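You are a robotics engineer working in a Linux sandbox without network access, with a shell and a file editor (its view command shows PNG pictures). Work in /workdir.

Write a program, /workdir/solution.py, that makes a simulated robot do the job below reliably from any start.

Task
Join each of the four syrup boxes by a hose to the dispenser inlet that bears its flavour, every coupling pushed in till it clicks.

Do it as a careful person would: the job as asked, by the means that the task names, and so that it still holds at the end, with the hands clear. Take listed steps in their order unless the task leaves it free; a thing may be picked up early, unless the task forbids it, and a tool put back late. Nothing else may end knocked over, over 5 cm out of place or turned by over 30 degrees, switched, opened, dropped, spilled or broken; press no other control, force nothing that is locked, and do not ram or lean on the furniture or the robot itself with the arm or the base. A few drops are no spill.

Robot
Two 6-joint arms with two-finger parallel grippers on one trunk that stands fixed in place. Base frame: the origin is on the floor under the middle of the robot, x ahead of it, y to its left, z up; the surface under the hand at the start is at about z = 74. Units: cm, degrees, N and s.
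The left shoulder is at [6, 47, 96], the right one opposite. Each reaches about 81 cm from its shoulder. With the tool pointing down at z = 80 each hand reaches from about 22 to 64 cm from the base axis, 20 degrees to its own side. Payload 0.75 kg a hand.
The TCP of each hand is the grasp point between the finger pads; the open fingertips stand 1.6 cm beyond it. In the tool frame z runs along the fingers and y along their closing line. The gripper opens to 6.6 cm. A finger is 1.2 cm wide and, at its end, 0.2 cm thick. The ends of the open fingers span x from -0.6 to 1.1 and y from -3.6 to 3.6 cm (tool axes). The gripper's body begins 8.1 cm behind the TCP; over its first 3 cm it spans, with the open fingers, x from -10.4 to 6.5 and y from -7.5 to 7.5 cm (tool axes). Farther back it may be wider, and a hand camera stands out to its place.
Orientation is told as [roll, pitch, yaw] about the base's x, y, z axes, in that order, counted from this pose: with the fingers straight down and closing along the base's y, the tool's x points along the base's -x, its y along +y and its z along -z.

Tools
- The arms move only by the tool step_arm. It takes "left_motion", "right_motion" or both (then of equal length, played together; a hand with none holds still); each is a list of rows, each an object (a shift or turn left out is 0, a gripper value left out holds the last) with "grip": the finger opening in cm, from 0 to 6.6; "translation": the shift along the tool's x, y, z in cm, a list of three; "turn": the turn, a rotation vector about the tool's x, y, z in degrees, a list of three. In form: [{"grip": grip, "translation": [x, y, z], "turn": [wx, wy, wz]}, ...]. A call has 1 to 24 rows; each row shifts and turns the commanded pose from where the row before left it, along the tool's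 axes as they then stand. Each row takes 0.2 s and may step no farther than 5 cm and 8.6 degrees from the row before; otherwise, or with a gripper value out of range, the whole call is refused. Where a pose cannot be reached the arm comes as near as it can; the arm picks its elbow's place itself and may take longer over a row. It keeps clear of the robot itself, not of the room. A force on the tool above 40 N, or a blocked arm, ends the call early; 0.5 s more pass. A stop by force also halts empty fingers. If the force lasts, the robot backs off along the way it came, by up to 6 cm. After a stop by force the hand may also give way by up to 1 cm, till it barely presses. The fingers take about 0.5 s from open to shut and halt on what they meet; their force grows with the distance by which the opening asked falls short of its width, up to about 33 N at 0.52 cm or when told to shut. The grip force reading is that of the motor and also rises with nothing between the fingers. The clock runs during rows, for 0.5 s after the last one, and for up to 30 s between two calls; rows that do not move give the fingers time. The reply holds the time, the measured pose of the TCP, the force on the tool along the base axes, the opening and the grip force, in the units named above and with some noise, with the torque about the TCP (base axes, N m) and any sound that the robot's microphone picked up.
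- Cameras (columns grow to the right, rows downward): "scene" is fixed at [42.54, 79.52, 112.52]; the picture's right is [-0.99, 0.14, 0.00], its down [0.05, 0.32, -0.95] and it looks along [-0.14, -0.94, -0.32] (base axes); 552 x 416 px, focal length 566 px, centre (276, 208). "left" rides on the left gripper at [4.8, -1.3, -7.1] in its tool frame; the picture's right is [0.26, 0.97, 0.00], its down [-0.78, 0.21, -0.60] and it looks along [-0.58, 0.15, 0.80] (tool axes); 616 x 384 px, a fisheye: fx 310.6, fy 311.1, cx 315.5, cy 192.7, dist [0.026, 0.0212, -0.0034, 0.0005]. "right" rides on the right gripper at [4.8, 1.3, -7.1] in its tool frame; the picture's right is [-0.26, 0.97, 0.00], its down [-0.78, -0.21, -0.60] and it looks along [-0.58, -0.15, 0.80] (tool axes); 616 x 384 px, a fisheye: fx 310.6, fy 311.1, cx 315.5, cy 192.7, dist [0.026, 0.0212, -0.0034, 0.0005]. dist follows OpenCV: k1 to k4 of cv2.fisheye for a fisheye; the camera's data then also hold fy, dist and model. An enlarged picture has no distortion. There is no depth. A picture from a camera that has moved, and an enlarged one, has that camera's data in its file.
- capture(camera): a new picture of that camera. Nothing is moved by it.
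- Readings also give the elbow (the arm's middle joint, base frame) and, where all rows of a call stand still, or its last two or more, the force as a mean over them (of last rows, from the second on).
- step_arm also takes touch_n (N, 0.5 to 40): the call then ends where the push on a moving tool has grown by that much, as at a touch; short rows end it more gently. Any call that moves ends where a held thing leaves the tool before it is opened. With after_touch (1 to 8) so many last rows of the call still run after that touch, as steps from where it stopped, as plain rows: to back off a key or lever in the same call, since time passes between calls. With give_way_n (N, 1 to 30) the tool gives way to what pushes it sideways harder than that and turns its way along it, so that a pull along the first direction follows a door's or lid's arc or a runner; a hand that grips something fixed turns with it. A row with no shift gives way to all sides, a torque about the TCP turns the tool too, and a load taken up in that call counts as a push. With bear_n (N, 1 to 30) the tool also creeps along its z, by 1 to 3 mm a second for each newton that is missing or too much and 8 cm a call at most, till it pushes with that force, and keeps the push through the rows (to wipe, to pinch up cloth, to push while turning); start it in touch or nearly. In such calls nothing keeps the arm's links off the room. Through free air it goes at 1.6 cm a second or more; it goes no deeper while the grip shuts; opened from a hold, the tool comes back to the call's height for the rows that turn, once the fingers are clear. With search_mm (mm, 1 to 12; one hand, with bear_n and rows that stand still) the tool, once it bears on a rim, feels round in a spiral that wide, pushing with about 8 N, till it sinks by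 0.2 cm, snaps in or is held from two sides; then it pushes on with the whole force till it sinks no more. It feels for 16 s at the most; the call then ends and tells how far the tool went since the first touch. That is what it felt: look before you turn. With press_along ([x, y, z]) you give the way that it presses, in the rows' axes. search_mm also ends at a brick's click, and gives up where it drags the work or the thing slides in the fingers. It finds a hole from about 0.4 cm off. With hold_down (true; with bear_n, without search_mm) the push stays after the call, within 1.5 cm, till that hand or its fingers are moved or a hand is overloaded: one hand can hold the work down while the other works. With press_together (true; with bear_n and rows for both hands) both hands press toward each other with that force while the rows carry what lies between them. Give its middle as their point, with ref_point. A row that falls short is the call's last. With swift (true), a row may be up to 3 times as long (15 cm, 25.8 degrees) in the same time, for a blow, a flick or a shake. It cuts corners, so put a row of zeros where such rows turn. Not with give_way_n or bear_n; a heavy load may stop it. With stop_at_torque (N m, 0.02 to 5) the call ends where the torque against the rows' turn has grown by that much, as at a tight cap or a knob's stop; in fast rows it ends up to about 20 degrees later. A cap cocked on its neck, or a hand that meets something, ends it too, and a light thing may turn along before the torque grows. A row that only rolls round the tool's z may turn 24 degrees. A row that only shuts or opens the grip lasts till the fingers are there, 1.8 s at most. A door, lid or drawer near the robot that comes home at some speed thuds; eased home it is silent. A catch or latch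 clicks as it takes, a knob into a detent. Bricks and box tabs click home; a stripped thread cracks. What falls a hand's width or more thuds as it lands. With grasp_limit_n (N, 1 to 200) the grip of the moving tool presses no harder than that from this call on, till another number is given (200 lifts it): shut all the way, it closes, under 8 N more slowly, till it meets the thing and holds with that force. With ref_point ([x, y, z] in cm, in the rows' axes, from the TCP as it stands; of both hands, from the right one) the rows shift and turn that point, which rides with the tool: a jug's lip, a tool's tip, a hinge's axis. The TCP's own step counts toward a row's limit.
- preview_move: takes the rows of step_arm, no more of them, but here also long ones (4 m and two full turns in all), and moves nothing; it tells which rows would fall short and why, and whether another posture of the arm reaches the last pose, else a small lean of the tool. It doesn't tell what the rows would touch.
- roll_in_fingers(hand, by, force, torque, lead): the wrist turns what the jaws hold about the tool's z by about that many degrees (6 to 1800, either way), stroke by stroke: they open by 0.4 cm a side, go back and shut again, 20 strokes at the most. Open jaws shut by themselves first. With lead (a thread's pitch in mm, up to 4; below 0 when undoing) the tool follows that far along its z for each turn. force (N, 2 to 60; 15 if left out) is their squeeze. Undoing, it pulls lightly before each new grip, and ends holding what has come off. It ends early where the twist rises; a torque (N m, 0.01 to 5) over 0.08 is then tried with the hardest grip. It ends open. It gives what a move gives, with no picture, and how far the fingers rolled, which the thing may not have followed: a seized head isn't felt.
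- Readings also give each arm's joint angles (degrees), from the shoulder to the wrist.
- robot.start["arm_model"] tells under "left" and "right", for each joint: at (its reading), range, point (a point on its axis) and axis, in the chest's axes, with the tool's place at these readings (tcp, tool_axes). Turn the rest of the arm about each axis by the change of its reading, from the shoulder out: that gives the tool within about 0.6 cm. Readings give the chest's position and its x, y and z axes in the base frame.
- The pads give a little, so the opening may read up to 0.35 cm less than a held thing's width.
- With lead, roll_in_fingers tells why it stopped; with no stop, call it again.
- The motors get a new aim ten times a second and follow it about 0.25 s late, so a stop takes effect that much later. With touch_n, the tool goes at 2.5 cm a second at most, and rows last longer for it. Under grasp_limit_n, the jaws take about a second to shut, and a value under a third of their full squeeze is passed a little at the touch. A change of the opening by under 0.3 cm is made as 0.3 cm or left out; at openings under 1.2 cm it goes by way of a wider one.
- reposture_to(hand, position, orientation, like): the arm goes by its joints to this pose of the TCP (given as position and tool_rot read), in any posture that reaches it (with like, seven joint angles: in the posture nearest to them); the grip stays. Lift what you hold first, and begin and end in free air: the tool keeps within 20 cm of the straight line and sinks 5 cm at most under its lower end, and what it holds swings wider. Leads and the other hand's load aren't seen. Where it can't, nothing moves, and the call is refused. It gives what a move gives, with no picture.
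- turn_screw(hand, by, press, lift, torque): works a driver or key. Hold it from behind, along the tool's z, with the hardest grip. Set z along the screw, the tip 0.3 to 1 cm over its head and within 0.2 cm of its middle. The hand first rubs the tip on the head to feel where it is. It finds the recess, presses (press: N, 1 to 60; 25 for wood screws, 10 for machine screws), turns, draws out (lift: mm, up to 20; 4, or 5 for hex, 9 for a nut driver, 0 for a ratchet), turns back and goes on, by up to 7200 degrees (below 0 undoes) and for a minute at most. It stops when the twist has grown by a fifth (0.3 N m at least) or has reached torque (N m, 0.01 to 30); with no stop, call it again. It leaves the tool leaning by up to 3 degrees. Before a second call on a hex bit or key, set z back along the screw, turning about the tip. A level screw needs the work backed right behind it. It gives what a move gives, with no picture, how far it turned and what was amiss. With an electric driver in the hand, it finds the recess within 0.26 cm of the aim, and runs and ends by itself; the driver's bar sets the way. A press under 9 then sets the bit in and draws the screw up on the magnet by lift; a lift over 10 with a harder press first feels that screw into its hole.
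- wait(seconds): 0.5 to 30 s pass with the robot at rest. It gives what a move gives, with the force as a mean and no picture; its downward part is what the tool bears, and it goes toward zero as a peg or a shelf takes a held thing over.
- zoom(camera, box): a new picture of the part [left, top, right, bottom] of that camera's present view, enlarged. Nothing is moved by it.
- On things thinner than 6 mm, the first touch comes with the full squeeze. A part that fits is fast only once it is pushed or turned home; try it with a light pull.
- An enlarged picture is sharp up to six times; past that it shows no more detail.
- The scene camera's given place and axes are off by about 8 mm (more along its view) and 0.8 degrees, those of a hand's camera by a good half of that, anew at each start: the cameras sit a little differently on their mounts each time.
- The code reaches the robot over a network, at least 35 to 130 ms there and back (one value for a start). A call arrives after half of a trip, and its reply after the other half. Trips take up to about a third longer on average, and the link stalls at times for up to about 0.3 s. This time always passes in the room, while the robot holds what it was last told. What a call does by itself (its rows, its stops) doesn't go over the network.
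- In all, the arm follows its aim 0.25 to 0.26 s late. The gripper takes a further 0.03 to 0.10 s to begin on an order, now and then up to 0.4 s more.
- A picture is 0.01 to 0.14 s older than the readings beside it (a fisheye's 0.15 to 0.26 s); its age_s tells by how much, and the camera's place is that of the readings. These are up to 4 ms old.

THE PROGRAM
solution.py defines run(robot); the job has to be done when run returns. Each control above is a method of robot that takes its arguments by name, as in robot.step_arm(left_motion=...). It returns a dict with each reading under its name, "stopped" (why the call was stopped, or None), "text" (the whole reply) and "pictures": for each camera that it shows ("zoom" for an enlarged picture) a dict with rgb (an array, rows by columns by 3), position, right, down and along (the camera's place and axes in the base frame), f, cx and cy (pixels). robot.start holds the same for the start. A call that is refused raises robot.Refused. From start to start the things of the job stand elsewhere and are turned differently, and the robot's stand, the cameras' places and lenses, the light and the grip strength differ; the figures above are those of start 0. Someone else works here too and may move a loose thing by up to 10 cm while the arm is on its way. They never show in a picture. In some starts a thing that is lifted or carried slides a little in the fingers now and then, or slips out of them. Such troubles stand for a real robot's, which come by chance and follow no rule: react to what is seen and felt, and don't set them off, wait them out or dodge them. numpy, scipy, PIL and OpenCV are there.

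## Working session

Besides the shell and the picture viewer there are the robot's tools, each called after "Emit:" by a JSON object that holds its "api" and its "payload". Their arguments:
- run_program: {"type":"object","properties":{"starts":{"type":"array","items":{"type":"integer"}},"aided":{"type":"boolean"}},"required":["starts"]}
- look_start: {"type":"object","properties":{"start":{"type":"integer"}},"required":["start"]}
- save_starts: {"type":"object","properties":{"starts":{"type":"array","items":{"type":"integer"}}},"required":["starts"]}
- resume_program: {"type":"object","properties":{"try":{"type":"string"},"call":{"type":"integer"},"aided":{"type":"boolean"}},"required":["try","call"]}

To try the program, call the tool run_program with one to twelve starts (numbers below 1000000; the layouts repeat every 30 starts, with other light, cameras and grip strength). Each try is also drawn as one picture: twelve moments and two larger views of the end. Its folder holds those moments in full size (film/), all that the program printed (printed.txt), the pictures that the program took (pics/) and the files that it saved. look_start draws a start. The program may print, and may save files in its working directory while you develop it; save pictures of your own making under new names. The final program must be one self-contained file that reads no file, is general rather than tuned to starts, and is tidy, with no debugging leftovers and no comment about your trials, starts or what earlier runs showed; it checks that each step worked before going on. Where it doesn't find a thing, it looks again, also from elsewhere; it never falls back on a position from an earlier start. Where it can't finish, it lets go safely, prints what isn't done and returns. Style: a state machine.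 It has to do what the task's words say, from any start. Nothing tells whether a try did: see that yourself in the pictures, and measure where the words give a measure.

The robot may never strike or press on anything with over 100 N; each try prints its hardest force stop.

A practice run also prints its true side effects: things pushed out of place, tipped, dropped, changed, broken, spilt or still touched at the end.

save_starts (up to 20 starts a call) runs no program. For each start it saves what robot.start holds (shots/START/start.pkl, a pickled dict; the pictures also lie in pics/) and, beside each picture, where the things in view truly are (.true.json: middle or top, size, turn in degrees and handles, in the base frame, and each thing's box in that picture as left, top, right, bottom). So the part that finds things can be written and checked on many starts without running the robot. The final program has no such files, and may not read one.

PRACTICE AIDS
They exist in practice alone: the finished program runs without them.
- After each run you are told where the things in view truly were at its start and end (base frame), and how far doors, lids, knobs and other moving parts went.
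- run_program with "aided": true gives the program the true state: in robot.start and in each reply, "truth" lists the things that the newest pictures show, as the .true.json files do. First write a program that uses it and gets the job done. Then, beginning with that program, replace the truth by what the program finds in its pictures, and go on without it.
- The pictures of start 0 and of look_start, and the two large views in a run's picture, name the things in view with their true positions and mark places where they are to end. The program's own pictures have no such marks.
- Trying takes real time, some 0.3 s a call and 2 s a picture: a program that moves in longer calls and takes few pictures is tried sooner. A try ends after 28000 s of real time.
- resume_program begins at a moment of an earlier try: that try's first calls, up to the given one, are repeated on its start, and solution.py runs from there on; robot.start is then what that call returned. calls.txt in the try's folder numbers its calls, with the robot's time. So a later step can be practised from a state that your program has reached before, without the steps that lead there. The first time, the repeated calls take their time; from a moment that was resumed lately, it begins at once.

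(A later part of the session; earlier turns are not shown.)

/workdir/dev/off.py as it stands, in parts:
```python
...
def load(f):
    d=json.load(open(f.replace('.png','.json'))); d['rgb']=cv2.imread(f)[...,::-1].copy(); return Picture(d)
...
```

```bash
cd /workdir; cat dev/parts/c_arm.py
```

```text
# ------------------------------------------------------------------ the arms

class Arm:
    """One arm: its kinematics, its newest readings and the pose that it is told to keep."""
    JOINTS = [0, 1, 3, 4, 5, 6]
    STIFFNESS = np.array([75, 230, 250, 55, 90, 17]) * 100.0
    REACH = 58.5
    LEAST_WRIST_BEND = np.radians(14)

    def __init__(self, robot, name):
        self.robot, self.name = robot, name
        self.side = 1 if name == 'left' else -1
        model = robot.start['arm_model'][name]
        chest = Pose(np.array(robot.start['chest position']), np.array(robot.start['chest axes']).T)
        self.home_angles = np.radians(model['at'])[self.JOINTS]
        self.limits = np.radians(model['range'])[self.JOINTS]
        self.pivots = chest.to_base(np.array(model['point'])[self.JOINTS])
        self.hinges = unit(np.array(model['axis'])[self.JOINTS] @ chest.axes.T)
        self.home = Pose(chest.to_base(np.array(model['tcp'])), chest.axes @ np.array(model['tool_axes']).T)
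        self.shoulder = self.pivots[1]
        self.wrist = self.home.to_tool(self.pivots[4])
        self.read(robot.start)
        self.aim = self.pose
        self.camera = self.pose.to_tool(np.array(robot.start['pictures'][name]['position']))
        self.camera_error = np.zeros(3)

    def read(self, reply):
        self.reply = reply
        rotation = Rotation.from_euler('xyz', reply[self.name + '_tool_rot'], degrees=True).as_matrix()
        self.pose = Pose(np.array(reply[self.name + '_position']), rotation @ HAND_DOWN)
        self.angles = np.radians(reply[self.name + '_joint angles'])[self.JOINTS]
        self.opening = reply[self.name + '_opening']

    def forward(self, angles):
        """The tool's pose and the Jacobian at these joint angles."""
        rotation, shift, hinges, pivots = np.eye(3), np.zeros(3), [], []
        steps = turn(self.hinges * (angles - self.home_angles)[:, None])
        for hinge, pivot, step in zip(self.hinges, self.pivots, steps):
            hinges.append(rotation @ hinge)
            pivots.append(rotation @ pivot + shift)
            rotation = rotation @ step
            shift = pivots[-1] - rotation @ pivot
        pose = Pose(rotation @ self.home.position + shift, rotation @ self.home.axes)
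        return pose, np.c_[np.cross(hinges, pose.position - pivots), hinges].T

    def solve(self, pose):
        """The joint angles for a pose, with the elbow up and the wrist bent downward."""
        angles = self.home_angles.copy()
        now, wanted = self.pivots[4] - self.shoulder, pose.to_base(self.wrist) - self.shoulder
        angles[0] += self.hinges[0, 2] * (np.arctan2(wanted[1], wanted[0]) - np.arctan2(now[1], now[0]))
        for _ in range(6):
            reached, jacobian = self.forward(angles)
            wrist = reached.to_base(self.wrist)
            slopes = jacobian[:3, :3] + np.cross(jacobian[3:, :3].T, wrist - reached.position).T
            angles[:3] += np.clip(np.linalg.solve(slopes, self.shoulder + wanted - wrist), -0.6, 0.6)
        angles[3:] = 0
        straight, jacobian = self.forward(angles)
        forearm, hinge, fingers = jacobian[3:, 3:].T
        frame = np.array([forearm, hinge, np.cross(forearm, hinge)])
        rest = frame @ pose.axes @ straight.axes.T @ frame.T
        angles[3:] = Rotation.from_matrix(rest).as_euler('XYX') * [1, 1, np.sign(forearm @ fingers)]
        return angles

    def stretch(self, pose):
        return np.linalg.norm(pose.to_base(self.wrist) - self.shoulder)

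    def reaches(self, pose):
        if not 22 < self.stretch(pose) < self.REACH:
            return False
        angles = self.solve(pose)
        within = (angles > self.limits[:, 0] + 0.1) & (angles < self.limits[:, 1] - 0.1)
        return within.all() and angles[4] > self.LEAST_WRIST_BEND

    def route(self, start, goal):
        """Poses along a smooth motion of the joints that does not sag below the straight way."""
        first, last = self.solve(start), self.solve(goal)
        count = int(np.degrees(np.abs(last - first).max()) / 4) + 1
        poses = []
        for share in np.arange(1, count) / count:
            pose = self.forward(first + share * (last - first))[0]
            height = start.position[2] + share * (goal.position[2] - start.position[2])
            poses.append(pose.shifted(max(0, height - pose.position[2]) * UP))
        return poses + [goal]

    def follow(self, poses, step=4.5, rest=1, grip=None, **options):
        """Goes straight from pose to pose; returns whether the arm got through without a stop."""
        rows, aims = [], [self.aim]
        for goal in poses:
            start = aims[-1]
            shift, spin = goal.position - start.position, turn_vector(start.axes.T @ goal.axes)
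            count = int(max(np.linalg.norm(shift) / step, np.linalg.norm(spin) / np.radians(1.8 * step))) + 1
            for _ in range(count):
                rows.append({'translation': list(shift @ aims[-1].axes / count), 'turn': list(np.degrees(spin) / count)})
                aims.append(Pose(aims[-1].position + shift / count, aims[-1].axes @ turn(spin / count)))
        rows += [{} for _ in range(rest)]
        if grip is not None:
            rows[0]['grip'] = grip
        for first in range(0, len(rows), 24):
            self.read(self.robot.step_arm(**{self.name + '_motion': rows[first:first + 24]}, **options))
            if self.reply['stopped'] or 'out of reach' in self.reply['text']:
                self.aim = self.pose
                if 'lies on the row' in self.reply['text']:
                    way = unit(aims[-1].position - aims[0].position)
                    self.aim = aims[0].shifted((self.pose.position - aims[0].position) @ way * way)
                return False
        self.aim = aims[-1]
        return True

    def correct(self, goal, **options):
        """Moves the aim by what the readings lack of the goal, which makes up for friction and sag."""
        aim = Pose(self.aim.position + goal.position - self.pose.position, goal.axes @ self.pose.axes.T @ self.aim.axes)
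        return self.follow([aim], step=1.5, **options)

    def grip(self, opening):
        self.follow([], grip=opening)

    def pressing(self, pose, force, point):
        """The aim at which the soft joints, held at this pose, exert this force through this point."""
        angles = self.solve(pose)
        reached, jacobian = self.forward(angles)
        torques = jacobian.T @ np.r_[force, np.cross(point - pose.position, force)]
        return angles + torques / self.STIFFNESS

    def calibrate_camera(self):
        """Learns from a picture of the open fingers where the camera really sits on the hand."""
        picture = Picture(self.robot.capture(camera=self.name)['pictures'][self.name])
        picture.eye, picture.axes = self.pose.to_tool(picture.eye), picture.axes @ self.pose.axes
        shifts = grid(*[np.arange(-1.8, 1.81, 0.15)] * 3)
        line, share = locate(picture, Fingers(self.opening), Line(np.zeros(3), X), shifts, [X], 0.12, fixed_axis=True)
        if share > 0.6:
            self.camera, self.camera_error = picture.eye - line.origin, line.origin
        return share > 0.6

    def develop(self, data):
        picture = Picture(data)
        picture.eye -= self.pose.axes @ self.camera_error
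        picture.leave_out(Fingers(self.opening), self.pose)
        return picture

    def picture(self):
        return self.develop(self.robot.capture(camera=self.name)['pictures'][self.name])

    def close_up(self, overview, point, radius):
        """An enlarged picture of the surroundings of a point in the overview."""
        half = np.clip(radius * overview.pixels_per_cm(point), 52, 150)
        centre = np.clip(overview.project(point), half, overview.size - half)
        box = [int(value) for value in (*(centre - half), *(centre + half))]
        return self.develop(self.robot.zoom(camera=self.name, box=box)['pictures']['zoom'])
```

```bash
cd /workdir; cat dev/parts/d_map.py
```

```text
# ------------------------------------------------------------------ a map of the hoses

def join_views(pictures):
    """Turns pictures taken from one spot so that each agrees with the one before."""
    finder, matcher = cv2.SIFT_create(contrastThreshold=0.02), cv2.BFMatcher(crossCheck=True)
    features = [finder.detectAndCompute(picture.rgb, picture.clear.astype('u1')) for picture in pictures]
    for i in range(1, len(pictures)):
        (known_points, known), (new_points, new) = features[i - 1], features[i]
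        if min(len(known_points), len(new_points)) < 10:
            continue
        pairs = np.array([(known_points[match.queryIdx].pt, new_points[match.trainIdx].pt)
                          for match in matcher.match(known, new)]) + 0.5
        wanted = unit(pictures[i - 1].point(pairs[:, 0], TABLE + 2) - pictures[i].eye)
        seen = pictures[i].ray(pairs[:, 1])
        correction, over_table = np.eye(3), wanted[:, 0] > -0.1
        for tolerance in np.radians([7, 3, 1.5, 0.7, 0.35]):
            agree = over_table & (np.linalg.norm(seen @ correction.T - wanted, axis=1) < tolerance)
            if agree.sum() >= 6:
                correction = Rotation.align_vectors(wanted[agree], seen[agree])[0].as_matrix()
        pictures[i].axes = pictures[i].axes @ correction.T


def disc(diameter):
    return cv2.getStructuringElement(cv2.MORPH_ELLIPSE, (int(diameter) | 1,) * 2)


class Map:
    """A level plane as the pictures show it, between two corners; columns run along x and rows along y."""
    CELL = 0.2

    def __init__(self, pictures, low, high, height):
        self.low, self.height = np.array(low[:2]), height
        size = ((np.array(high[:2]) - self.low) / self.CELL).astype(int)
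        self.points = self.point(np.indices(size).T + 0.5)
        total, weights = 0, 1e-9
        for picture in pictures:
            pixels = picture.project(self.points)
            weight = sample(cv2.distanceTransform(picture.clear.astype('u1'), cv2.DIST_L2, 3), pixels) ** 4
            total, weights = total + weight[..., None] * sample(picture.rgb, pixels), weights + weight
        self.clear = weights > 0.5
        nearest = ndimage.distance_transform_edt(~self.clear, return_distances=False, return_indices=True)
        self.log = np.log(total / weights[..., None] + 15).astype('f4')[tuple(nearest)]

    def point(self, cells):
        return np.concatenate([self.low + self.CELL * cells, np.full(cells[..., :1].shape, self.height)], -1)

    def value(self, image, points):
        cells = (points[..., :2] - self.low) / self.CELL
        return sample(image, cells.reshape(-1, cells.shape[-2], 2)).reshape(points.shape[:-1] + image.shape[2:])


def front_direction(area, flavour, socket):
    """The axis of a socket, from the level edges of the coloured label above it."""
    likeness = cv2.GaussianBlur(colour_likeness(area, flavour), (0, 0), 1.5)
    dy, dx = np.gradient(likeness)
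    near = (np.abs(area.points - socket - [8, 0, 0]) < [5.5, 12, 1]).all(2)
    slants = np.degrees(np.arctan(dy[near] / (dx[near] + 1e-9)))
    votes, edges = np.histogram(slants, 71, (-35.5, 35.5), weights=np.hypot(dx, dy)[near] ** 2)
    return heading(np.radians(edges[ndimage.gaussian_filter1d(votes, 2).argmax()] + 0.5))


def find_sockets(area):
    """The spouts and inlets on a map at their height: the coloured spots that have no other in front of them."""
    spots = [(flavour, area.point(spot)) for flavour in FLAVOURS for spot in colour_spots(area, flavour, 1 / area.CELL, 0.1)]
    spots = [(flavour, point) for flavour, point in spots
             if not any(point[0] - other[0] > max(2, 0.6 * abs(point[1] - other[1])) for _, other in spots)]
    sockets = {}
    for flavour, point in spots:
        in_row = any(name != flavour and 3.5 < np.linalg.norm(other - point) < 7 for name, other in spots)
        axis = front_direction(area, flavour, point)
        sockets.setdefault((flavour, 'inlet' if in_row else 'box'), Line(point - SOCKET.middle * axis, axis))
    return sockets


class Hose(NamedTuple):
    """A way that a hose may run from a known end to a coupling."""
    path: np.ndarray
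    end: Line
    cost: float


class HoseMap(Map):
    """Where the white hoses and their couplings lie."""
    ANGLES = np.radians(np.arange(0, 360, 7.5))

    def __init__(self, pictures, low, high):
        super().__init__(pictures, low, high, TABLE + 0.7)
        self.eye = pictures[-1].eye
        grey = cv2.GaussianBlur(self.log.min(2), (0, 0), 0.5)
        ground = cv2.morphologyEx(cv2.medianBlur(grey, 5), cv2.MORPH_CLOSE, disc(0.6 / self.CELL))
        lighter = grey - cv2.morphologyEx(ground, cv2.MORPH_OPEN, disc(4.4 / self.CELL))
        contrast = np.maximum(cv2.GaussianBlur(cv2.dilate(lighter, disc(2.6 / self.CELL)), (0, 0), 3), 0.45)
        self.white = np.clip(2 * lighter / contrast - 0.5, 0, 1) * self.clear
        xx, xy, yy = (-ndimage.gaussian_filter(grey, TUNE['sigma'], order=order) / contrast / 0.17 * (TUNE['sigma'] / 1.3) for order in ((0, 2), (1, 1), (2, 0)))
        self.ridges = np.dstack([(xx + yy) / 2, (yy - xx) / 2, -xy])
        self.beige = cv2.medianBlur(255 * (self.log[..., 0] - self.log[..., 2] > 0.2).astype('u1'), 25) > 0
        self.coupling_scores = np.array([self.coupling_score(angle) for angle in self.ANGLES])

    def coupling_score(self, angle):
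        """For each cell, how much it looks like the middle of a coupling whose hose leaves at this angle."""
        offsets = (np.indices((55, 55)).T - 27) * self.CELL
        along, aside = offsets @ heading(angle)[:2], np.abs(offsets @ heading(angle + np.pi / 2)[:2])
        kernel = 0
        for first, last, inner, outer, weight in COUPLING_ZONES:
            zone = np.clip(np.min([along - first, last - along, aside - inner, outer - aside], 0) / self.CELL + 0.5, 0, 1)
            kernel = kernel + weight * zone / zone.sum()
        return cv2.filter2D(self.white, -1, kernel.astype('f4')) - 0.3 - 0.4 * self.beige

    def couplings(self, least):
        """The couplings with at least this score, the clearest first."""
        best = self.coupling_scores.max(0)
        peaks = [tuple(peak) for peak in np.argwhere((best > least) & (best == cv2.dilate(best, disc(2.6 / self.CELL))))]
        return [lying(self.points[peak], heading(self.ANGLES[self.coupling_scores[(..., *peak)].argmax()]))
                for peak in sorted(peaks, key=lambda peak: -best[peak])]

    def follow(self, coupling):
        """The likely ways of the hose that leaves this coupling: a beam search in steps of 1 cm."""
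        rear = coupling.at(COUPLING_LENGTH)
        seen = self.eye + (rear - self.eye) * (self.eye[2] - self.height) / (self.eye[2] - rear[2])
        length = HOSE_LENGTH + 0.7 * (rear - seen) @ coupling.axis
        aside, bend = grid(np.arange(-1.2, 1.3, 0.2), np.radians([-15, 0, 15])).T
        points = seen + aside[:, None] * axes_along(coupling.axis)[1]
        angles, costs = np.arctan2(*coupling.axis[1::-1]) + bend, aside ** 2
        bends, steps, arrivals = np.radians([-30, -23, -17, -12, -7, -3, 0, 3, 7, 12, 17, 23, 30]), [], []
        last = 0 * angles
        while len(steps) < length + 7:
            angles = angles[:, None] + bends
            ways = np.dstack([np.cos(angles), np.sin(angles), 0 * angles])
            points = points[:, None] + ways
            mean, cosine, sine = np.moveaxis(self.value(self.ridges, points), -1, 0)
            ridge = np.clip(TUNE['mean'] * mean + TUNE['sharp'] * (cosine * np.cos(2 * angles) + sine * np.sin(2 * angles)), 0, 1)
            white = (self.value(self.white, points) + self.value(self.white, points - ways / 2)) / 2
            costs = (costs[:, None] + TUNE['white'] * (1 - white) + TUNE['ridge'] * (1 - ridge) + TUNE['bend'] * bends ** 2 + TUNE['change'] * (bends - last[:, None]) ** 2).ravel()
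            points, ways, angles = points.reshape(-1, 3), ways.reshape(-1, 3), angles.ravel()
            sectors = np.round(angles / self.ANGLES[1]).astype(int)
            order = np.argsort(costs)
            states = np.round(points[order, :2] / 0.3) @ [1e6, 1e3] + sectors[order] % len(self.ANGLES)
            kept = order[np.sort(np.unique(states, return_index=True)[1])[:3000]]
            points, ways, angles, costs = points[kept], ways[kept], angles[kept], costs[kept]
            last = bends[kept % len(bends)]
            steps.append((points, kept // len(bends)))
            if len(steps) > length - 7:
                middles = points + (COUPLING_LENGTH - COUPLING.middle) * ways
                columns, rows = np.clip((middles[:, :2] - self.low) / self.CELL, 0, np.array(self.white.shape[::-1]) - 1).astype(int).T
                scores = self.coupling_scores[(sectors[kept] + len(self.ANGLES) // 2) % len(self.ANGLES), rows, columns]
                totals = costs - 0.2 * len(steps) + 14 * (1 - scores) + TUNE['length'] * (len(steps) - length) ** 2
                arrivals += [(totals[i], len(steps), i, lying(middles[i], -ways[i])) for i in np.flatnonzero(scores > 0.35)]
        hoses = []
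        for total, count, index, end in sorted(arrivals, key=lambda arrival: arrival[0]):
            if len(hoses) < 6 and not any(same_coupling(end, other) for other in [coupling] + [hose.end for hose in hoses]):
                path = []
                for points, parents in steps[count - 1::-1]:
                    path.append(points[index])
                    index = parents[index]
                hoses.append(Hose(np.array(path[::-1]), end, total))
        return hoses


def lying(middle, axis):
    return Line(np.r_[middle[:2], TABLE + 0.9] - COUPLING.middle * axis, axis)


def same_coupling(a, b):
    offset = (a.at(COUPLING.middle) - b.at(COUPLING.middle)) @ axes_along(a.axis).T
    return abs(offset[0]) < 3 and abs(offset[1]) < 1.2 and a.axis @ b.axis > 0.7


HOSE_LENGTH = 54
TUNE = dict(white=1.5, ridge=1.0, bend=6, change=0, sharp=1.5, mean=0.5, length=0.15, sigma=1.3)
# Around a coupling's middle: from, to (toward the hose), inner, outer (to either side), weight of whiteness there.
COUPLING_ZONES = [(-1.3, 1.3, -1, 0.4, 0.3), (-1.3, 1.3, 0.4, 0.8, 0.7), (-1.3, 1.3, 1.25, 1.7, -0.4),
                  (-2.9, -2.1, -1, 1.0, -0.5), (-4.4, -3.4, -1, 0.7, -0.2), (1.9, 3.2, 0.6, 1.0, -0.6), (3, 5, -1, 0.3, 0.3)]
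```

```bash
cd /workdir; cat dev/parts/f_hand.py; cat dev/exp1.py; cat tmp/e3.py; cat dev/off.py; cat dev/res.py
```

```text
# ------------------------------------------------------------------ handling a coupling

class Setback(Exception):
    """A step did not work; the job goes on from a new look at the table."""


class Grasp(NamedTuple):
    tilt: float
    roll: float = 0.0
    place: float = COUPLING.middle
    opening: float = 3.4

    def pose(self, coupling):
        """Where the TCP is when the fingertips reach just down to the coupling's underside."""
        upright = hand_axes(-coupling.axis, 0, self.roll)
        height = 0.95 + 0.5 * self.opening * abs(np.sin(np.radians(self.roll)))
        return Pose(coupling.at(self.place) - height * upright[:, 2], hand_axes(-coupling.axis, self.tilt, self.roll))


def plugging_pose(held, socket, gap, roll):
    """The pose that puts the tip of a coupling, held as given, `gap` before a socket."""
    axes = hand_axes(socket.axis, np.degrees(np.arctan2(-held.axis[2], held.axis[0])), roll)
    axes = turn_between(axes @ -held.axis, socket.axis) @ axes
    return Pose(socket.at(-gap) - axes @ held.origin, axes)


def backed_off(pose, distance):
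    return pose.shifted(pose.axes @ [0.2 * distance, 0, -distance])


def see_lying(arm, guess, spread):
    picture = arm.close_up(arm.picture(), guess.at(COUPLING.middle), 3.2 + spread)
    shifts = shifts_in_view(picture, guess.at(COUPLING.middle), spread, 1.5)
    return locate(picture, COUPLING, guess, shifts, axes_near(guess.axis, (-8, 0, 8)))


def see_held(arm, picture, held):
    """The coupling between the fingers, in the tool's axes; `held` tells about where it is."""
    guess = held.to_base(arm.pose)
    shifts = grid(np.arange(-1.2, 1.21, 0.1), np.arange(-0.6, 0.61, 0.1), np.arange(-0.8, 0.81, 0.2))
    pitched = [turn(np.radians(pitch) * arm.pose.axes[:, 1]) @ guess.axis for pitch in (-16, -8, 0, 8, 16)]
    line, share = locate(picture, COUPLING, guess, shifts @ axes_along(guess.axis), pitched)
    return line.to_tool(arm.pose), share


def pick(arm, coupling, grasp):
    arm.follow(arm.route(arm.aim, backed_off(grasp.pose(coupling), 6)), grip=4.5)
    coupling, share = see_lying(arm, coupling, 2.0)
    note('lying', coupling, share)
    arm.correct(backed_off(grasp.pose(coupling), 3.5))
    coupling, share = see_lying(arm, coupling, 0.5)
    note('lying', coupling, share)
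    goal = grasp.pose(coupling)
    arm.correct(goal.shifted(2.2 * UP), grip=grasp.opening)
    arm.correct(goal.shifted(1.2 * UP))
    arm.correct(goal.shifted(-0.4 * UP), touch_n=6)
    note('down', arm.pose.position - goal.position)
    arm.grip(0)
    held = coupling.to_tool(arm.pose)
    arm.follow([arm.aim.shifted(5 * UP)], step=2)
    held, share = see_held(arm, arm.close_up(arm.picture(), arm.pose.to_base(held.at(2.5)), 4), held)
    note('held', held, share, arm.opening)
    return held


def align(arm, held, socket, flavour, roll):
    look = plugging_pose(held, socket, 6, roll)
    arm.follow(arm.route(arm.aim, look.shifted(look.axes @ [0, -1.4 * arm.side, 0] + 0.7 * UP)))
    overview, middle = arm.picture(), socket.at(1.1)
    distance = np.linalg.norm(middle - overview.eye)
    spots = [overview.eye + distance * ray for ray in colour_spots(overview, flavour, overview.pixels_per_cm(middle))]
    for spot in sorted(spots, key=lambda spot: np.linalg.norm(spot - middle))[:3]:
        found = fit_socket(arm.close_up(overview, spot, 3.5), flavour, spot, axes_near(socket.axis, (-8, 0, 8)), 2.5)
        note('socket', spot, found)
        if found:
            socket = found
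            break
    arm.follow([plugging_pose(held, socket, 3.8, roll)], step=2)
    for gap in (2.8, 1.8, 1.1, 0.5):
        arm.correct(plugging_pose(held, socket, gap, roll))
        picture = arm.close_up(overview, overview.eye + 10 * overview.ray((320, 175)), 3.8)
        coupling, held_share = refine(picture, COUPLING, held.to_base(arm.pose))
        held = coupling.to_tool(arm.pose)
        socket, share = refine(picture, SOCKET, socket, gap < 2, lambda points: COUPLING.hides(coupling, picture.eye, points))
        note('align', gap, held, held_share, socket, share, 'rel', axes_along(socket.axis) @ (coupling.origin - socket.origin),
             np.degrees(axes_along(socket.axis) @ -coupling.axis)[1:])
    return held, socket


def push(arm, held, socket):
    start, axis = arm.pose, socket.axis
    drag = arm.solve(arm.aim) - arm.solve(start)

    def aim(force, ahead=0.0):
        pose = start.shifted(((arm.pose.position - start.position) @ axis + ahead) * axis)
        return arm.forward(arm.pressing(pose, force * axis, pose.to_base(held.at(1))) + drag)[0]

    def tell(*what):
        note('push', *what, 'at', axes_along(axis) @ (arm.pose.to_base(held.origin) - socket.origin), 'F', arm.reply['left_force' if arm.side > 0 else 'right_force'],
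             arm.reply['stopped'] or '', [l for l in arm.reply['text'].split('\n') if l.startswith(('heard', 'stops'))], 'reach' in arm.reply['text'])
    for force in (2, 5, 9, 13):
        for _ in range(12):
            before = arm.pose.position
            arm.follow([aim(force, 0.2)], step=2)
            tell(force)
            if (arm.pose.position - before) @ axis < 0.15:
                break
    for force in (18, 24, 30, 37, 44, 52, 60):
        arm.follow([aim((force + 10) / 2), aim(force), aim(force), aim(force), aim((force + 10) / 2), aim(10)], step=4.9)
        tell(force)
        if 'snap' in arm.reply['text']:
            break
    arm.follow([arm.pose])
    return 'snap' in arm.reply['text']


def run(robot):
    A = {h: Arm(robot, h) for h in ('left', 'right')}
    C, S = truth_marks(robot.start['truth'])
    for h, a in A.items():
        a.follow(a.route(a.aim, Pose(np.array([30, a.side * 20, 100.]), hand_axes(X, 25))))
        note(h, a.calibrate_camera(), a.camera_error)
        truth_marks(robot.capture(camera=h)['truth'], C, S)
        a.follow(a.route(a.aim, Pose(np.array([30, a.side * 40, 100.]), hand_axes(X, 0))))
    for h, flavour, kind in JOBS:
        arm, socket = A[h], S[flavour, kind]; grasp = Grasp(25)
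        c = max([c for c in C if c.origin[1] * arm.side > S['lemon', 'inlet'].origin[1] * arm.side - 2.5 * arm.side and arm.reaches(grasp.pose(c)) and c.origin[0] < S['lemon', 'inlet'].origin[0] - 6], key=lambda c: c.origin[0])
        C = [o for o in C if o is not c]
        note('=====', h, flavour, kind, c, socket)
        held = pick(arm, c, grasp)
        rolls = [r for r in np.arange(0, 46, 5) * -arm.side if arm.reaches(plugging_pose(held, socket, -2.5, r))]
        note('rolls', rolls)
        if rolls:
            held, socket = align(arm, held, socket, flavour, rolls[0])
            print(h, flavour, kind, push(arm, held, socket))
        arm.grip(3); arm.follow([backed_off(arm.aim, 8)])
        arm.follow(arm.route(arm.aim, Pose(np.array([30, arm.side * 40, 100.]), hand_axes(X, 0))))
JOBS = [('left', 'lemon', 'inlet'), ('right', 'peach', 'box')]
def survey_pose(arm, pitch):
    axes = turn(-np.radians(pitch) * Y) @ hand_axes(heading(np.radians(-15 * arm.side)), 0)
    return Pose(np.array([31, 19 * arm.side, 109]) - axes @ arm.camera, axes)
def run(robot):
    out = {}
    for h in ('left', 'right'):
        arm = Arm(robot, h); views = []
        for pitch in (-31, -17, -3, 11, 25):
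            goal = survey_pose(arm, pitch)
            arm.follow(arm.route(arm.aim, goal))
            if pitch == -31: ok = arm.calibrate_camera()
            r = robot.capture(camera=h)
            views.append(dict(data=r['pictures'][h], pose=tuple(arm.pose), opening=arm.opening, error=arm.camera_error, truth=r.get('truth')))
            note(h, ok, arm.camera_error, arm.reaches(goal), arm.pose.position - goal.position, np.degrees(arm.angles))
        out[h] = views
        arm.follow(arm.route(arm.aim, Pose(np.array([30, 42 * arm.side, 104]), hand_axes(X, 0))))
    pickle.dump(out, open('survey.pkl', 'wb'))
import glob,json,os,sys,pickle,types,time
exec(''.join(open(f).read() for f in sorted(glob.glob('/workdir/dev/parts/*.py'))))
exec(open('/workdir/dev/dbg.py').read().split('_locate, _refine')[0]); exec('def truth_marks'+open('/workdir/dev/dbg.py').read().split('def truth_marks')[1])
note=lambda *a: print(*[fmt(x) for x in a])
sys.path.insert(0,'/workdir/dev')
from show import sheet
def load(f):
    d=json.load(open(f.replace('.png','.json'))); d['rgb']=cv2.imread(f)[...,::-1].copy(); return Picture(d)
def views_of(f, h):
    out=[]
    for v in pickle.load(open(f,'rb'))[h]:
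        p=Picture(v['data']); pose=Pose(*v['pose']); p.eye-=pose.axes@v['error']; p.leave_out(Fingers(v['opening']),pose); out.append(p)
    return out
def topdown(m, im=None, k=2):
    if im is None: im=np.clip(np.exp(m.log)-15,0,255).astype('u1')
    elif im.ndim==2: im=np.dstack([(np.clip(im,0,1)*255).astype('u1')]*3)
    out=cv2.resize(np.ascontiguousarray(np.swapaxes(im,0,1)[::-1,::-1]),None,fx=k,fy=k)
    def px(p):
        c=(np.asarray(p)[...,:2]-m.low)/m.CELL*k
        return np.stack([out.shape[1]-c[...,1],out.shape[0]-c[...,0]],-1).round().astype(int)
    return out,px
def resumed(robot, name, shot):
    now = robot.start
    robot.start = pickle.load(open(f'/workdir/shots/{shot}/start.pkl', 'rb'))
    arm = Arm(robot, name); arm.read(now); arm.aim = arm.pose
    return arm
def heard(arm):
    return (arm.reply['stopped'] or '')[:62], [l for l in arm.reply['text'].split('\n') if l.startswith('heard')]
def torques(arm):
    J = arm.forward(arm.angles)[1]
    return J.T @ np.r_[arm.reply[arm.name + '_force'], 100 * np.array(arm.reply[arm.name + '_torque'])] / 100
```

```bash
cd /workdir; cat tmp/e2.py; echo ------; cat tmp/t8.py; echo -----; cat tmp/t10.py; echo ----; cat tmp/t11.py; ls runs | tail -20; ls shots | wc -l; cat dev/show.py
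```

```text
def run(robot):
    arm = resumed(robot, 'left', 0); arm.camera_error = np.array([0.3, -0.26, 0.39])
    held = Line(np.array([-2.39, 0, 2.12]), unit(np.array([0.91, 0.01, -0.42]))); socket = Line(np.array([55.76, -3.07, 78.37]), unit(np.array([1, .01, 0])))
    axis = socket.axis; frame = axes_along(axis); start = arm.pose; point = start.to_base(held.at(1))
    overview = arm.picture()
    def look():
        picture = arm.close_up(overview, overview.eye + 10 * overview.ray((320, 175)), 3.8)
        c, s1 = refine(picture, COUPLING, held.to_base(arm.pose))
        s, s2 = refine(picture, SOCKET, socket, False, lambda points: COUPLING.hides(c, picture.eye, points))
        print('   look', fmt(c.to_tool(arm.pose)), fmt(s1), fmt(s), fmt(s2), axes_along(s.axis) @ (c.origin - s.origin), np.degrees(axes_along(s.axis) @ -c.axis)[1:])
    def aim(force, lateral=0, spin=(0, 0, 0)):
        R = turn(np.radians(np.array(spin) @ frame))
        pose = Pose(point + R @ (start.position - point), R @ start.axes)
        return arm.forward(arm.pressing(pose, force * axis + lateral * frame[1], point))[0]
    def go(*a):
        arm.follow([aim(*a)], step=3)
        print(a, frame @ (arm.pose.to_base(held.origin) - socket.origin), np.degrees(frame @ turn_vector(arm.pose.axes @ start.axes.T)), arm.reply['left_force'], torques(arm), *heard(arm))
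    for f in (5, 8, 11, 14, 17):
        for spin in (8, -8, 8, -8):
            go(f, 0, (spin, 0, 0))
            if 'snap' in arm.reply['text']: go(0); look(); return
------
exec(open('/workdir/dev/off.py').read())
ims=[]
for r in (3,14,27,8,22):
  for h,side in(('left',1),('right',-1)):
    V=views_of(f'runs/024_start{r}/survey.pkl',h); join_views(V)
    xf={3:56.3,22:56.3}.get(r,51.3); t=time.time()
    m=HoseMap(V,(xf-42,side*24-30),(xf+12,side*24+30)); C=m.couplings(0.7); t1=time.time()
    im,px=topdown(m); print(r,h)
    for i,c in enumerate(C):
        H=m.follow(c)
        def idx(e): return ([j for j,o in enumerate(C) if same_coupling(e,o)]+['?'])[0]
        print('   ',i,[(idx(x.end),round(float(x.cost),1),len(x.path)) for x in H[:4]])
        cv2.putText(im,str(i),px(c.at(-1.5)),0,.7,(255,255,0),2)
        if H: cv2.polylines(im,[px(H[0].path)],False,[(255,0,0),(0,200,0),(0,0,255),(255,0,255)][i%4],1)
    ims.append(im)
print(t1-t,(time.time()-t1)/len(C))
sheet(ims[:6],3,'tmp/v.png')
-----
exec(open('/workdir/dev/off.py').read())
from scipy.spatial.distance import cdist
cases=[]
for r,h in ((3,'left'),(3,'right'),(14,'left'),(14,'right'),(27,'left'),(22,'left'),(22,'right')):
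    side=1 if h=='left' else -1
    V=views_of(f'runs/024_start{r}/survey.pkl',h); join_views(V); xf={3:56.3,22:56.3}.get(r,51.3)
    pairs={}
    for v in pickle.load(open(f'runs/024_start{r}/survey.pkl','rb'))[h]:
        for t in v['truth']:
            if t['name']=='syrup hose': k=tuple(np.round(t['centre'][:2]))
            elif 'coupling' in t['name'] and (t['centre'][1]-{3:-5,27:10}.get(r,0))*side>0: pairs.setdefault(k,set()).add(tuple(t['centre'][:2]))
    cases.append((r,h,V,(xf-42,side*24-32),(xf+12,side*24+34),[list(v) for v in pairs.values()]))
def ev(**k):
    TUNE.update(k); out=[]
    for r,h,V,lo,hi,pairs in cases:
        m=HoseMap(V,lo,hi); C=m.couplings(0.7); T=np.array([pairs[0][0],pairs[0][-1],pairs[1][0],pairs[1][-1]])
        D=cdist(T,[c.at(3)[:2] for c in C]); C=[C[j] for j in D.argmin(1)]
        H=[m.follow(c) for c in C]
        def get(i,j): return [x for x in H[i] if same_coupling(x.end,C[j])]+[x for x in H[j] if same_coupling(x.end,C[i])]
        def tot(a,b,c,d):
            return min([p.cost+q.cost+0.5*(cdist(p.path,q.path).min(1)<0.6).sum() for p in get(a,b) for q in get(c,d)]+[60])
        t=tot(0,1,2,3); out.append(round(float(min(tot(0,2,1,3),tot(0,3,1,2))-t),1))
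    print(k,out,flush=True)
if __name__=='__main__':
    ev(); ev(bend=6); ev(bend=3,change=15); ev(bend=6,change=15); ev(ridge=1); ev(sharp=3,mean=-1); ev(sigma=0.9); ev(bend=10,change=30,white=2,ridge=1.5)
----
exec(open('/workdir/dev/off.py').read())
ims=[]
for r in (3,14,27,8,22):
  for h,side in(('left',1),('right',-1)):
    V=views_of(f'runs/024_start{r}/survey.pkl',h); join_views(V)
    T={}
    for v in pickle.load(open(f'runs/024_start{r}/survey.pkl','rb'))[h]: truth_marks(v['truth'],[],T)
    m=Map(V,(35,side*22-42),(72,side*22+42),SOCKET_HEIGHT); S=find_sockets(m)
    im,px=topdown(m,k=1.5)
    for f in FLAVOURS:
        L=colour_likeness(m,f); c=cv2.GaussianBlur(L,(0,0),4)-cv2.GaussianBlur(L,(0,0),8)
        for sp in colour_spots(m,f,5,0.05): cv2.putText(im,'%s%d'%(f[0],100*c[int(sp[1]),int(sp[0])]),px(m.point(sp)),0,.4,(255,255,255),1)
    for k,l in S.items(): cv2.line(im,px(l.origin),px(l.at(-4)),(255,0,0) if k[1]=='box' else (0,0,0),2)
    print(r,h,' '.join('%s%s(%.1f %.1f %.0f)'%(k[0][0],k[1][0],*(l.origin-T[k].origin)[:2],np.degrees(np.cross(T[k].axis,l.axis)[2])) if k in T else str(k) for k,l in S.items()))
    ims.append(im)
sheet(ims[:9],3,'tmp/v.png')
011_start19
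012_start0
013_start19
014_start0
015_start0
016_start3
017_start0
018_start36
018_start5
019_start0
020_start0
021_start0
022_start0
023_start11
023_start3
024_start14
024_start22
024_start27
024_start3
024_start8
30
import sys,pickle,numpy as np,cv2
def img(p):
    if p.endswith('.pkl'):
        r=pickle.load(open(p,'rb')); return list(r['pictures'].values())[0]['rgb']
    return cv2.imread(p)[...,::-1]
def sheet(ims,cols,out,h=None,labels=None):
    if h: ims=[cv2.resize(i,(int(i.shape[1]*h/i.shape[0]),h),interpolation=cv2.INTER_AREA) for i in ims]
    H=max(i.shape[0] for i in ims);W=max(i.shape[1] for i in ims)
    rows=(len(ims)+cols-1)//cols
    o=np.zeros((rows*H,cols*W,3),np.uint8)
    for k,i in enumerate(ims):
        if i.ndim==2: i=np.dstack([i]*3)
        o[k//cols*H:k//cols*H+i.shape[0],k%cols*W:k%cols*W+i.shape[1]]=i
        if labels: cv2.putText(o,labels[k],(k%cols*W+3,k//cols*H+14),0,0.5,(255,255,0),1,cv2.LINE_AA)
    cv2.imwrite(out,o[...,::-1])
if __name__=='__main__':
    cols=int(sys.argv[1]);h=int(sys.argv[2]);fs=sys.argv[3:]
    sheet([img(f) for f in fs],cols,'/workdir/tmp/v.png',h or None,[f.split('/')[-1] for f in fs])
```

View /workdir/start0/pics/000_scene.png

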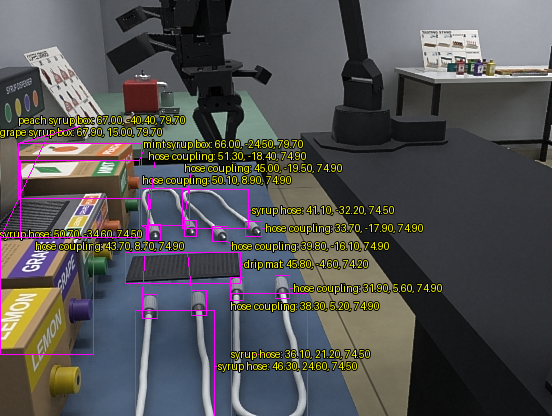

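```bash
cd /workdir; time python3 tmp/t8.py 2>&1 | tail -60
```

```text
3 left
    0 [(2, 3.4, 56), (1, 3.9, 55), (3, 5.8, 55), ('?', 14.7, 52)]
    1 [(0, 2.3, 56), (2, 4.8, 56), (3, 6.4, 56), ('?', 13.5, 54)]
    2 [(0, 3.4, 56), (1, 5.1, 56), (3, 7.0, 54), ('?', 16.3, 51)]
    3 [(0, 4.5, 55), (2, 5.7, 54), (1, 6.5, 56), ('?', 16.4, 53)]
3 right
    0 [('?', 7.7, 55), ('?', 9.8, 51), ('?', 10.6, 59), ('?', 14.0, 54)]
    1 [(3, 2.8, 52), (2, 3.3, 53), ('?', 16.8, 54), ('?', 17.3, 51)]
    2 [(3, 1.8, 56), (1, 3.0, 53), ('?', 15.7, 48), ('?', 16.5, 55)]
    3 [(2, 1.6, 55), (1, 2.1, 52), ('?', 13.8, 53), ('?', 16.5, 47)]
14 left
    0 [(3, 0.2, 57), (1, 0.5, 55), (2, 4.2, 50), ('?', 11.1, 52)]
    1 [(0, -0.7, 55), (3, 4.6, 59), (2, 5.2, 53), ('?', 8.3, 54)]
    2 [(3, -0.3, 56), (0, 2.6, 51), (1, 3.7, 53), ('?', 10.0, 50)]
    3 [(2, -1.0, 56), (0, -0.5, 57), (1, 3.4, 59)]
14 right
    0 [(1, -0.1, 54), (2, 0.9, 57), (3, 2.3, 52)]
    1 [(0, -1.1, 54), (2, 0.2, 55)]
    2 [(1, 0.4, 55), (3, 0.7, 54), (0, 1.7, 57)]
    3 [(2, -0.8, 54), (0, 0.3, 52)]
27 left
    0 [(1, 3.3, 53), (4, 4.6, 57), (3, 11.8, 60), (4, 22.4, 59)]
    1 [(0, 3.3, 53), (3, 8.5, 48)]
    2 []
    3 [(4, 3.6, 53), (1, 8.8, 48), (0, 11.5, 60)]
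    4 [(3, 2.8, 53), (0, 3.2, 57)]
    5 []
27 right
    0 [(2, -2.3, 54), ('?', 19.0, 57)]
    1 [(3, 1.6, 54), ('?', 22.7, 57), ('?', 29.4, 61)]
    2 [(0, -3.0, 54), ('?', 19.0, 57)]
    3 [(1, 0.0, 54), (0, 14.9, 56), ('?', 23.7, 56)]
8 left
    0 [(2, -3.1, 54)]
    1 [(3, -2.7, 55), ('?', 20.3, 55), ('?', 23.3, 58), ('?', 29.5, 62)]
    2 [(0, -3.5, 54), ('?', 20.9, 57), (3, 23.5, 59)]
    3 [(1, -3.1, 55)]
8 right
    0 [(1, -1.7, 53)]
    1 [(0, -1.5, 53), ('?', 21.3, 56)]
    2 [(4, 0.0, 54), ('?', 9.1, 50), ('?', 22.1, 56)]
    3 [('?', 14.6, 53), ('?', 16.5, 57), ('?', 17.4, 49), ('?', 23.2, 61)]
    4 [(2, -0.6, 54), ('?', 8.5, 50)]
22 left
    0 [(3, -1.2, 53), (2, 5.1, 53), (1, 19.9, 61)]
    1 [(2, 2.5, 53), (3, 9.1, 55), (0, 19.9, 62)]
    2 [(1, 1.5, 53), (0, 5.6, 54)]
    3 [(0, -0.5, 53), (1, 8.0, 54)]
22 right
    0 [(2, -0.5, 53), (1, 6.2, 61), ('?', 14.2, 56)]
    1 [(3, -0.4, 53), (0, 5.1, 61), ('?', 13.6, 57), ('?', 16.4, 56)]
    2 [(0, -0.9, 53), (3, 13.5, 62), ('?', 16.2, 50), (1, 17.1, 62)]
    3 [(1, -0.7, 53), ('?', 11.7, 57), (2, 15.4, 61), ('?', 16.2, 55)]
0.3427753448486328 0.48923224210739136
real	0m30.133s
user	0m30.887s
sys	0m0.357s
```

View /workdir/tmp/v.png

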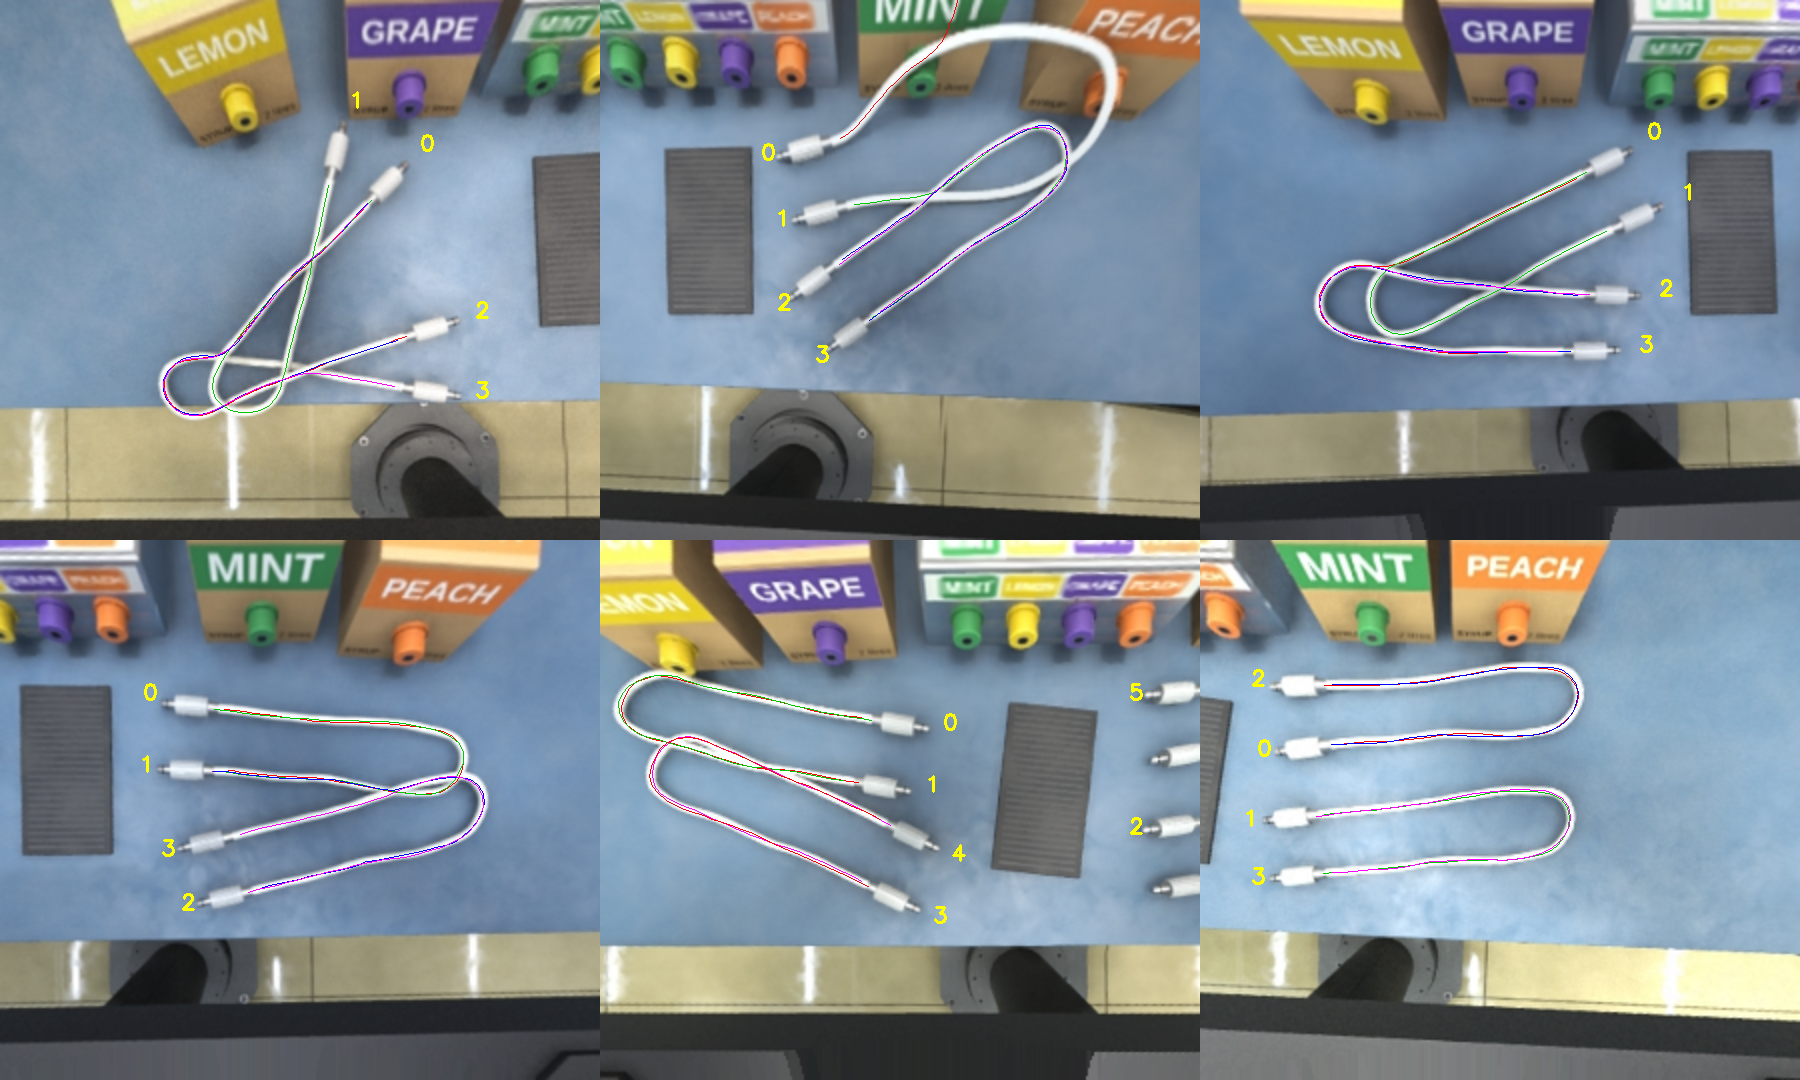

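```bash
cd /workdir; cat tmp/db.py; ls shots/0 shots/0/pics; python3 -c "
import json
t=json.load(open('shots/0/pics/'+[f for f in __import__('os').listdir('shots/0/pics') if 'scene' in f and 'true' in f][0]))
for x in (t if isinstance(t,list) else t['things']): print(x)
" | cut -c1-330
```

```text
import pickle,numpy as np,cv2
np.set_printoptions(precision=2,suppress=True,linewidth=200)
for s in (5,36):
    D=pickle.load(open(f'runs/018_start{s}/D.pkl','rb'))
    for h in('left','right'):
        d=[x for x in D if x[0]==h]; qb,q,qa,tau=[np.array([x[i] for x in d]) for i in(1,2,3,4)]
        sg=np.sign(qa-qb); e=np.degrees(q-qa); print(s,h)
        for j in range(6):
            mv=np.abs(np.degrees(qa-qb))[:,j]>0.25
            A=np.c_[sg[mv,j],np.ones(mv.sum())]; x=np.linalg.lstsq(A,e[mv,j],rcond=None)[0]; y=np.linalg.lstsq(A,tau[mv,j],rcond=None)[0]
            k=np.polyfit(np.radians(e[:,j]),tau[:,j],1)
            print('  j',j,'n',mv.sum(),'band,bias',x,'res %.3f'%np.std(e[mv,j]-A@x),'tau',y,'K',k)
shots/0:
pics
start.pkl

shots/0/pics:
000_left.json
000_left.png
000_left.true.json
000_right.json
000_right.png
000_right.true.json
000_scene.json
000_scene.png
000_scene.true.json
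{'name': 'syrup hose', 'centre': [36.1, 21.2, 74.5], 'corners': [[32.1, 8.3, 74.9], [38.5, 7.9, 74.9], [39.1, 31.8, 74.4], [34.1, 32.2, 74.4]], 'top_z': 74.9, 'box': [231, 293, 307, 416]}
{'name': 'hose coupling', 'centre': [31.9, 5.6, 74.9], 'size': [1.8, 1.8, 5.7], 'yaw': 175.0, 'tilt': 90, 'foot_top_z': [74.0, 75.8], 'box': [275, 275, 289, 298]}
{'name': 'hose coupling', 'centre': [38.3, 5.2, 74.9], 'size': [1.8, 1.8, 5.7], 'yaw': 173.0, 'tilt': 90, 'foot_top_z': [74.0, 75.8], 'box': [230, 277, 243, 300]}
{'name': 'syrup hose', 'centre': [46.3, 24.6, 74.5], 'corners': [[43.3, 35.4, 74.4], [43.6, 11.4, 74.9], [50.0, 11.6, 74.9], [48.4, 35.4, 74.4]], 'top_z': 74.9, 'box': [135, 310, 214, 416]}
{'name': 'hose coupling', 'centre': [43.7, 8.7, 74.9], 'size': [1.8, 1.8, 5.7], 'yaw': -179.0, 'tilt': 90, 'foot_top_z': [74.0, 75.8], 'box': [191, 290, 206, 315]}
{'name': 'hose coupling', 'centre': [50.1, 8.9, 74.9], 'size': [1.8, 1.8, 5.7], 'yaw': 179.0, 'tilt': 90, 'foot_top_z': [74.0, 75.8], 'box': [142, 294, 157, 318]}
{'name': 'syrup hose', 'centre': [41.1, -32.2, 74.5], 'corners': [[34.4, -20.4, 74.9], [41.7, -43.1, 74.4], [46.1, -42.9, 74.4], [40.6, -18.7, 74.9]], 'top_z': 74.9, 'box': [182, 189, 248, 228]}
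{'name': 'hose coupling', 'centre': [33.7, -17.9, 74.9], 'size': [1.8, 1.8, 5.7], 'yaw': -165.0, 'tilt': 90, 'foot_top_z': [74.0, 75.8], 'box': [245, 221, 261, 236]}
{'name': 'hose coupling', 'centre': [39.8, -16.1, 74.9], 'size': [1.8, 1.8, 5.7], 'yaw': -166.0, 'tilt': 90, 'foot_top_z': [74.0, 75.8], 'box': [212, 226, 227, 241]}
{'name': 'syrup hose', 'centre': [50.7, -34.6, 74.5], 'corners': [[45.4, -22.1, 74.9], [50.1, -45.5, 74.4], [54.5, -45.7, 74.4], [51.7, -21.0, 74.9]], 'top_z': 74.9, 'box': [141, 188, 189, 225]}
{'name': 'hose coupling', 'centre': [45.0, -19.5, 74.9], 'size': [1.8, 1.8, 5.7], 'yaw': -171.0, 'tilt': 90, 'foot_top_z': [74.0, 75.8], 'box': [184, 220, 196, 236]}
{'name': 'hose coupling', 'centre': [51.3, -18.4, 74.9], 'size': [1.8, 1.8, 5.7], 'yaw': -173.0, 'tilt': 90, 'foot_top_z': [74.0, 75.8], 'box': [148, 224, 160, 240]}
{'name': 'drip mat', 'centre': [45.8, -4.6, 74.2], 'size': [9.0, 17.0, 0.4], 'yaw': -91.0, 'tilt': 0, 'foot_top_z': [74.0, 74.4], 'box': [125, 252, 240, 283]}
{'name': 'mint syrup box', 'centre': [66.0, -24.5, 79.7], 'size': [11.0, 23.2, 11.5], 'yaw': -89.0, 'tilt': 0, 'foot_top_z': [74.0, 85.5], 'box': [20, 160, 139, 237]}
{'name': 'grape syrup box', 'centre': [67.9, 15.0, 79.7], 'size': [11.0, 23.2, 11.5], 'yaw': -90.0, 'tilt': 0, 'foot_top_z': [74.0, 85.5], 'box': [0, 237, 93, 354]}
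{'name': 'peach syrup box', 'centre': [67.0, -40.4, 79.7], 'size': [11.0, 23.2, 11.5], 'yaw': -98.0, 'tilt': 0, 'foot_top_z': [74.0, 85.5], 'box': [18, 143, 141, 198]}
```

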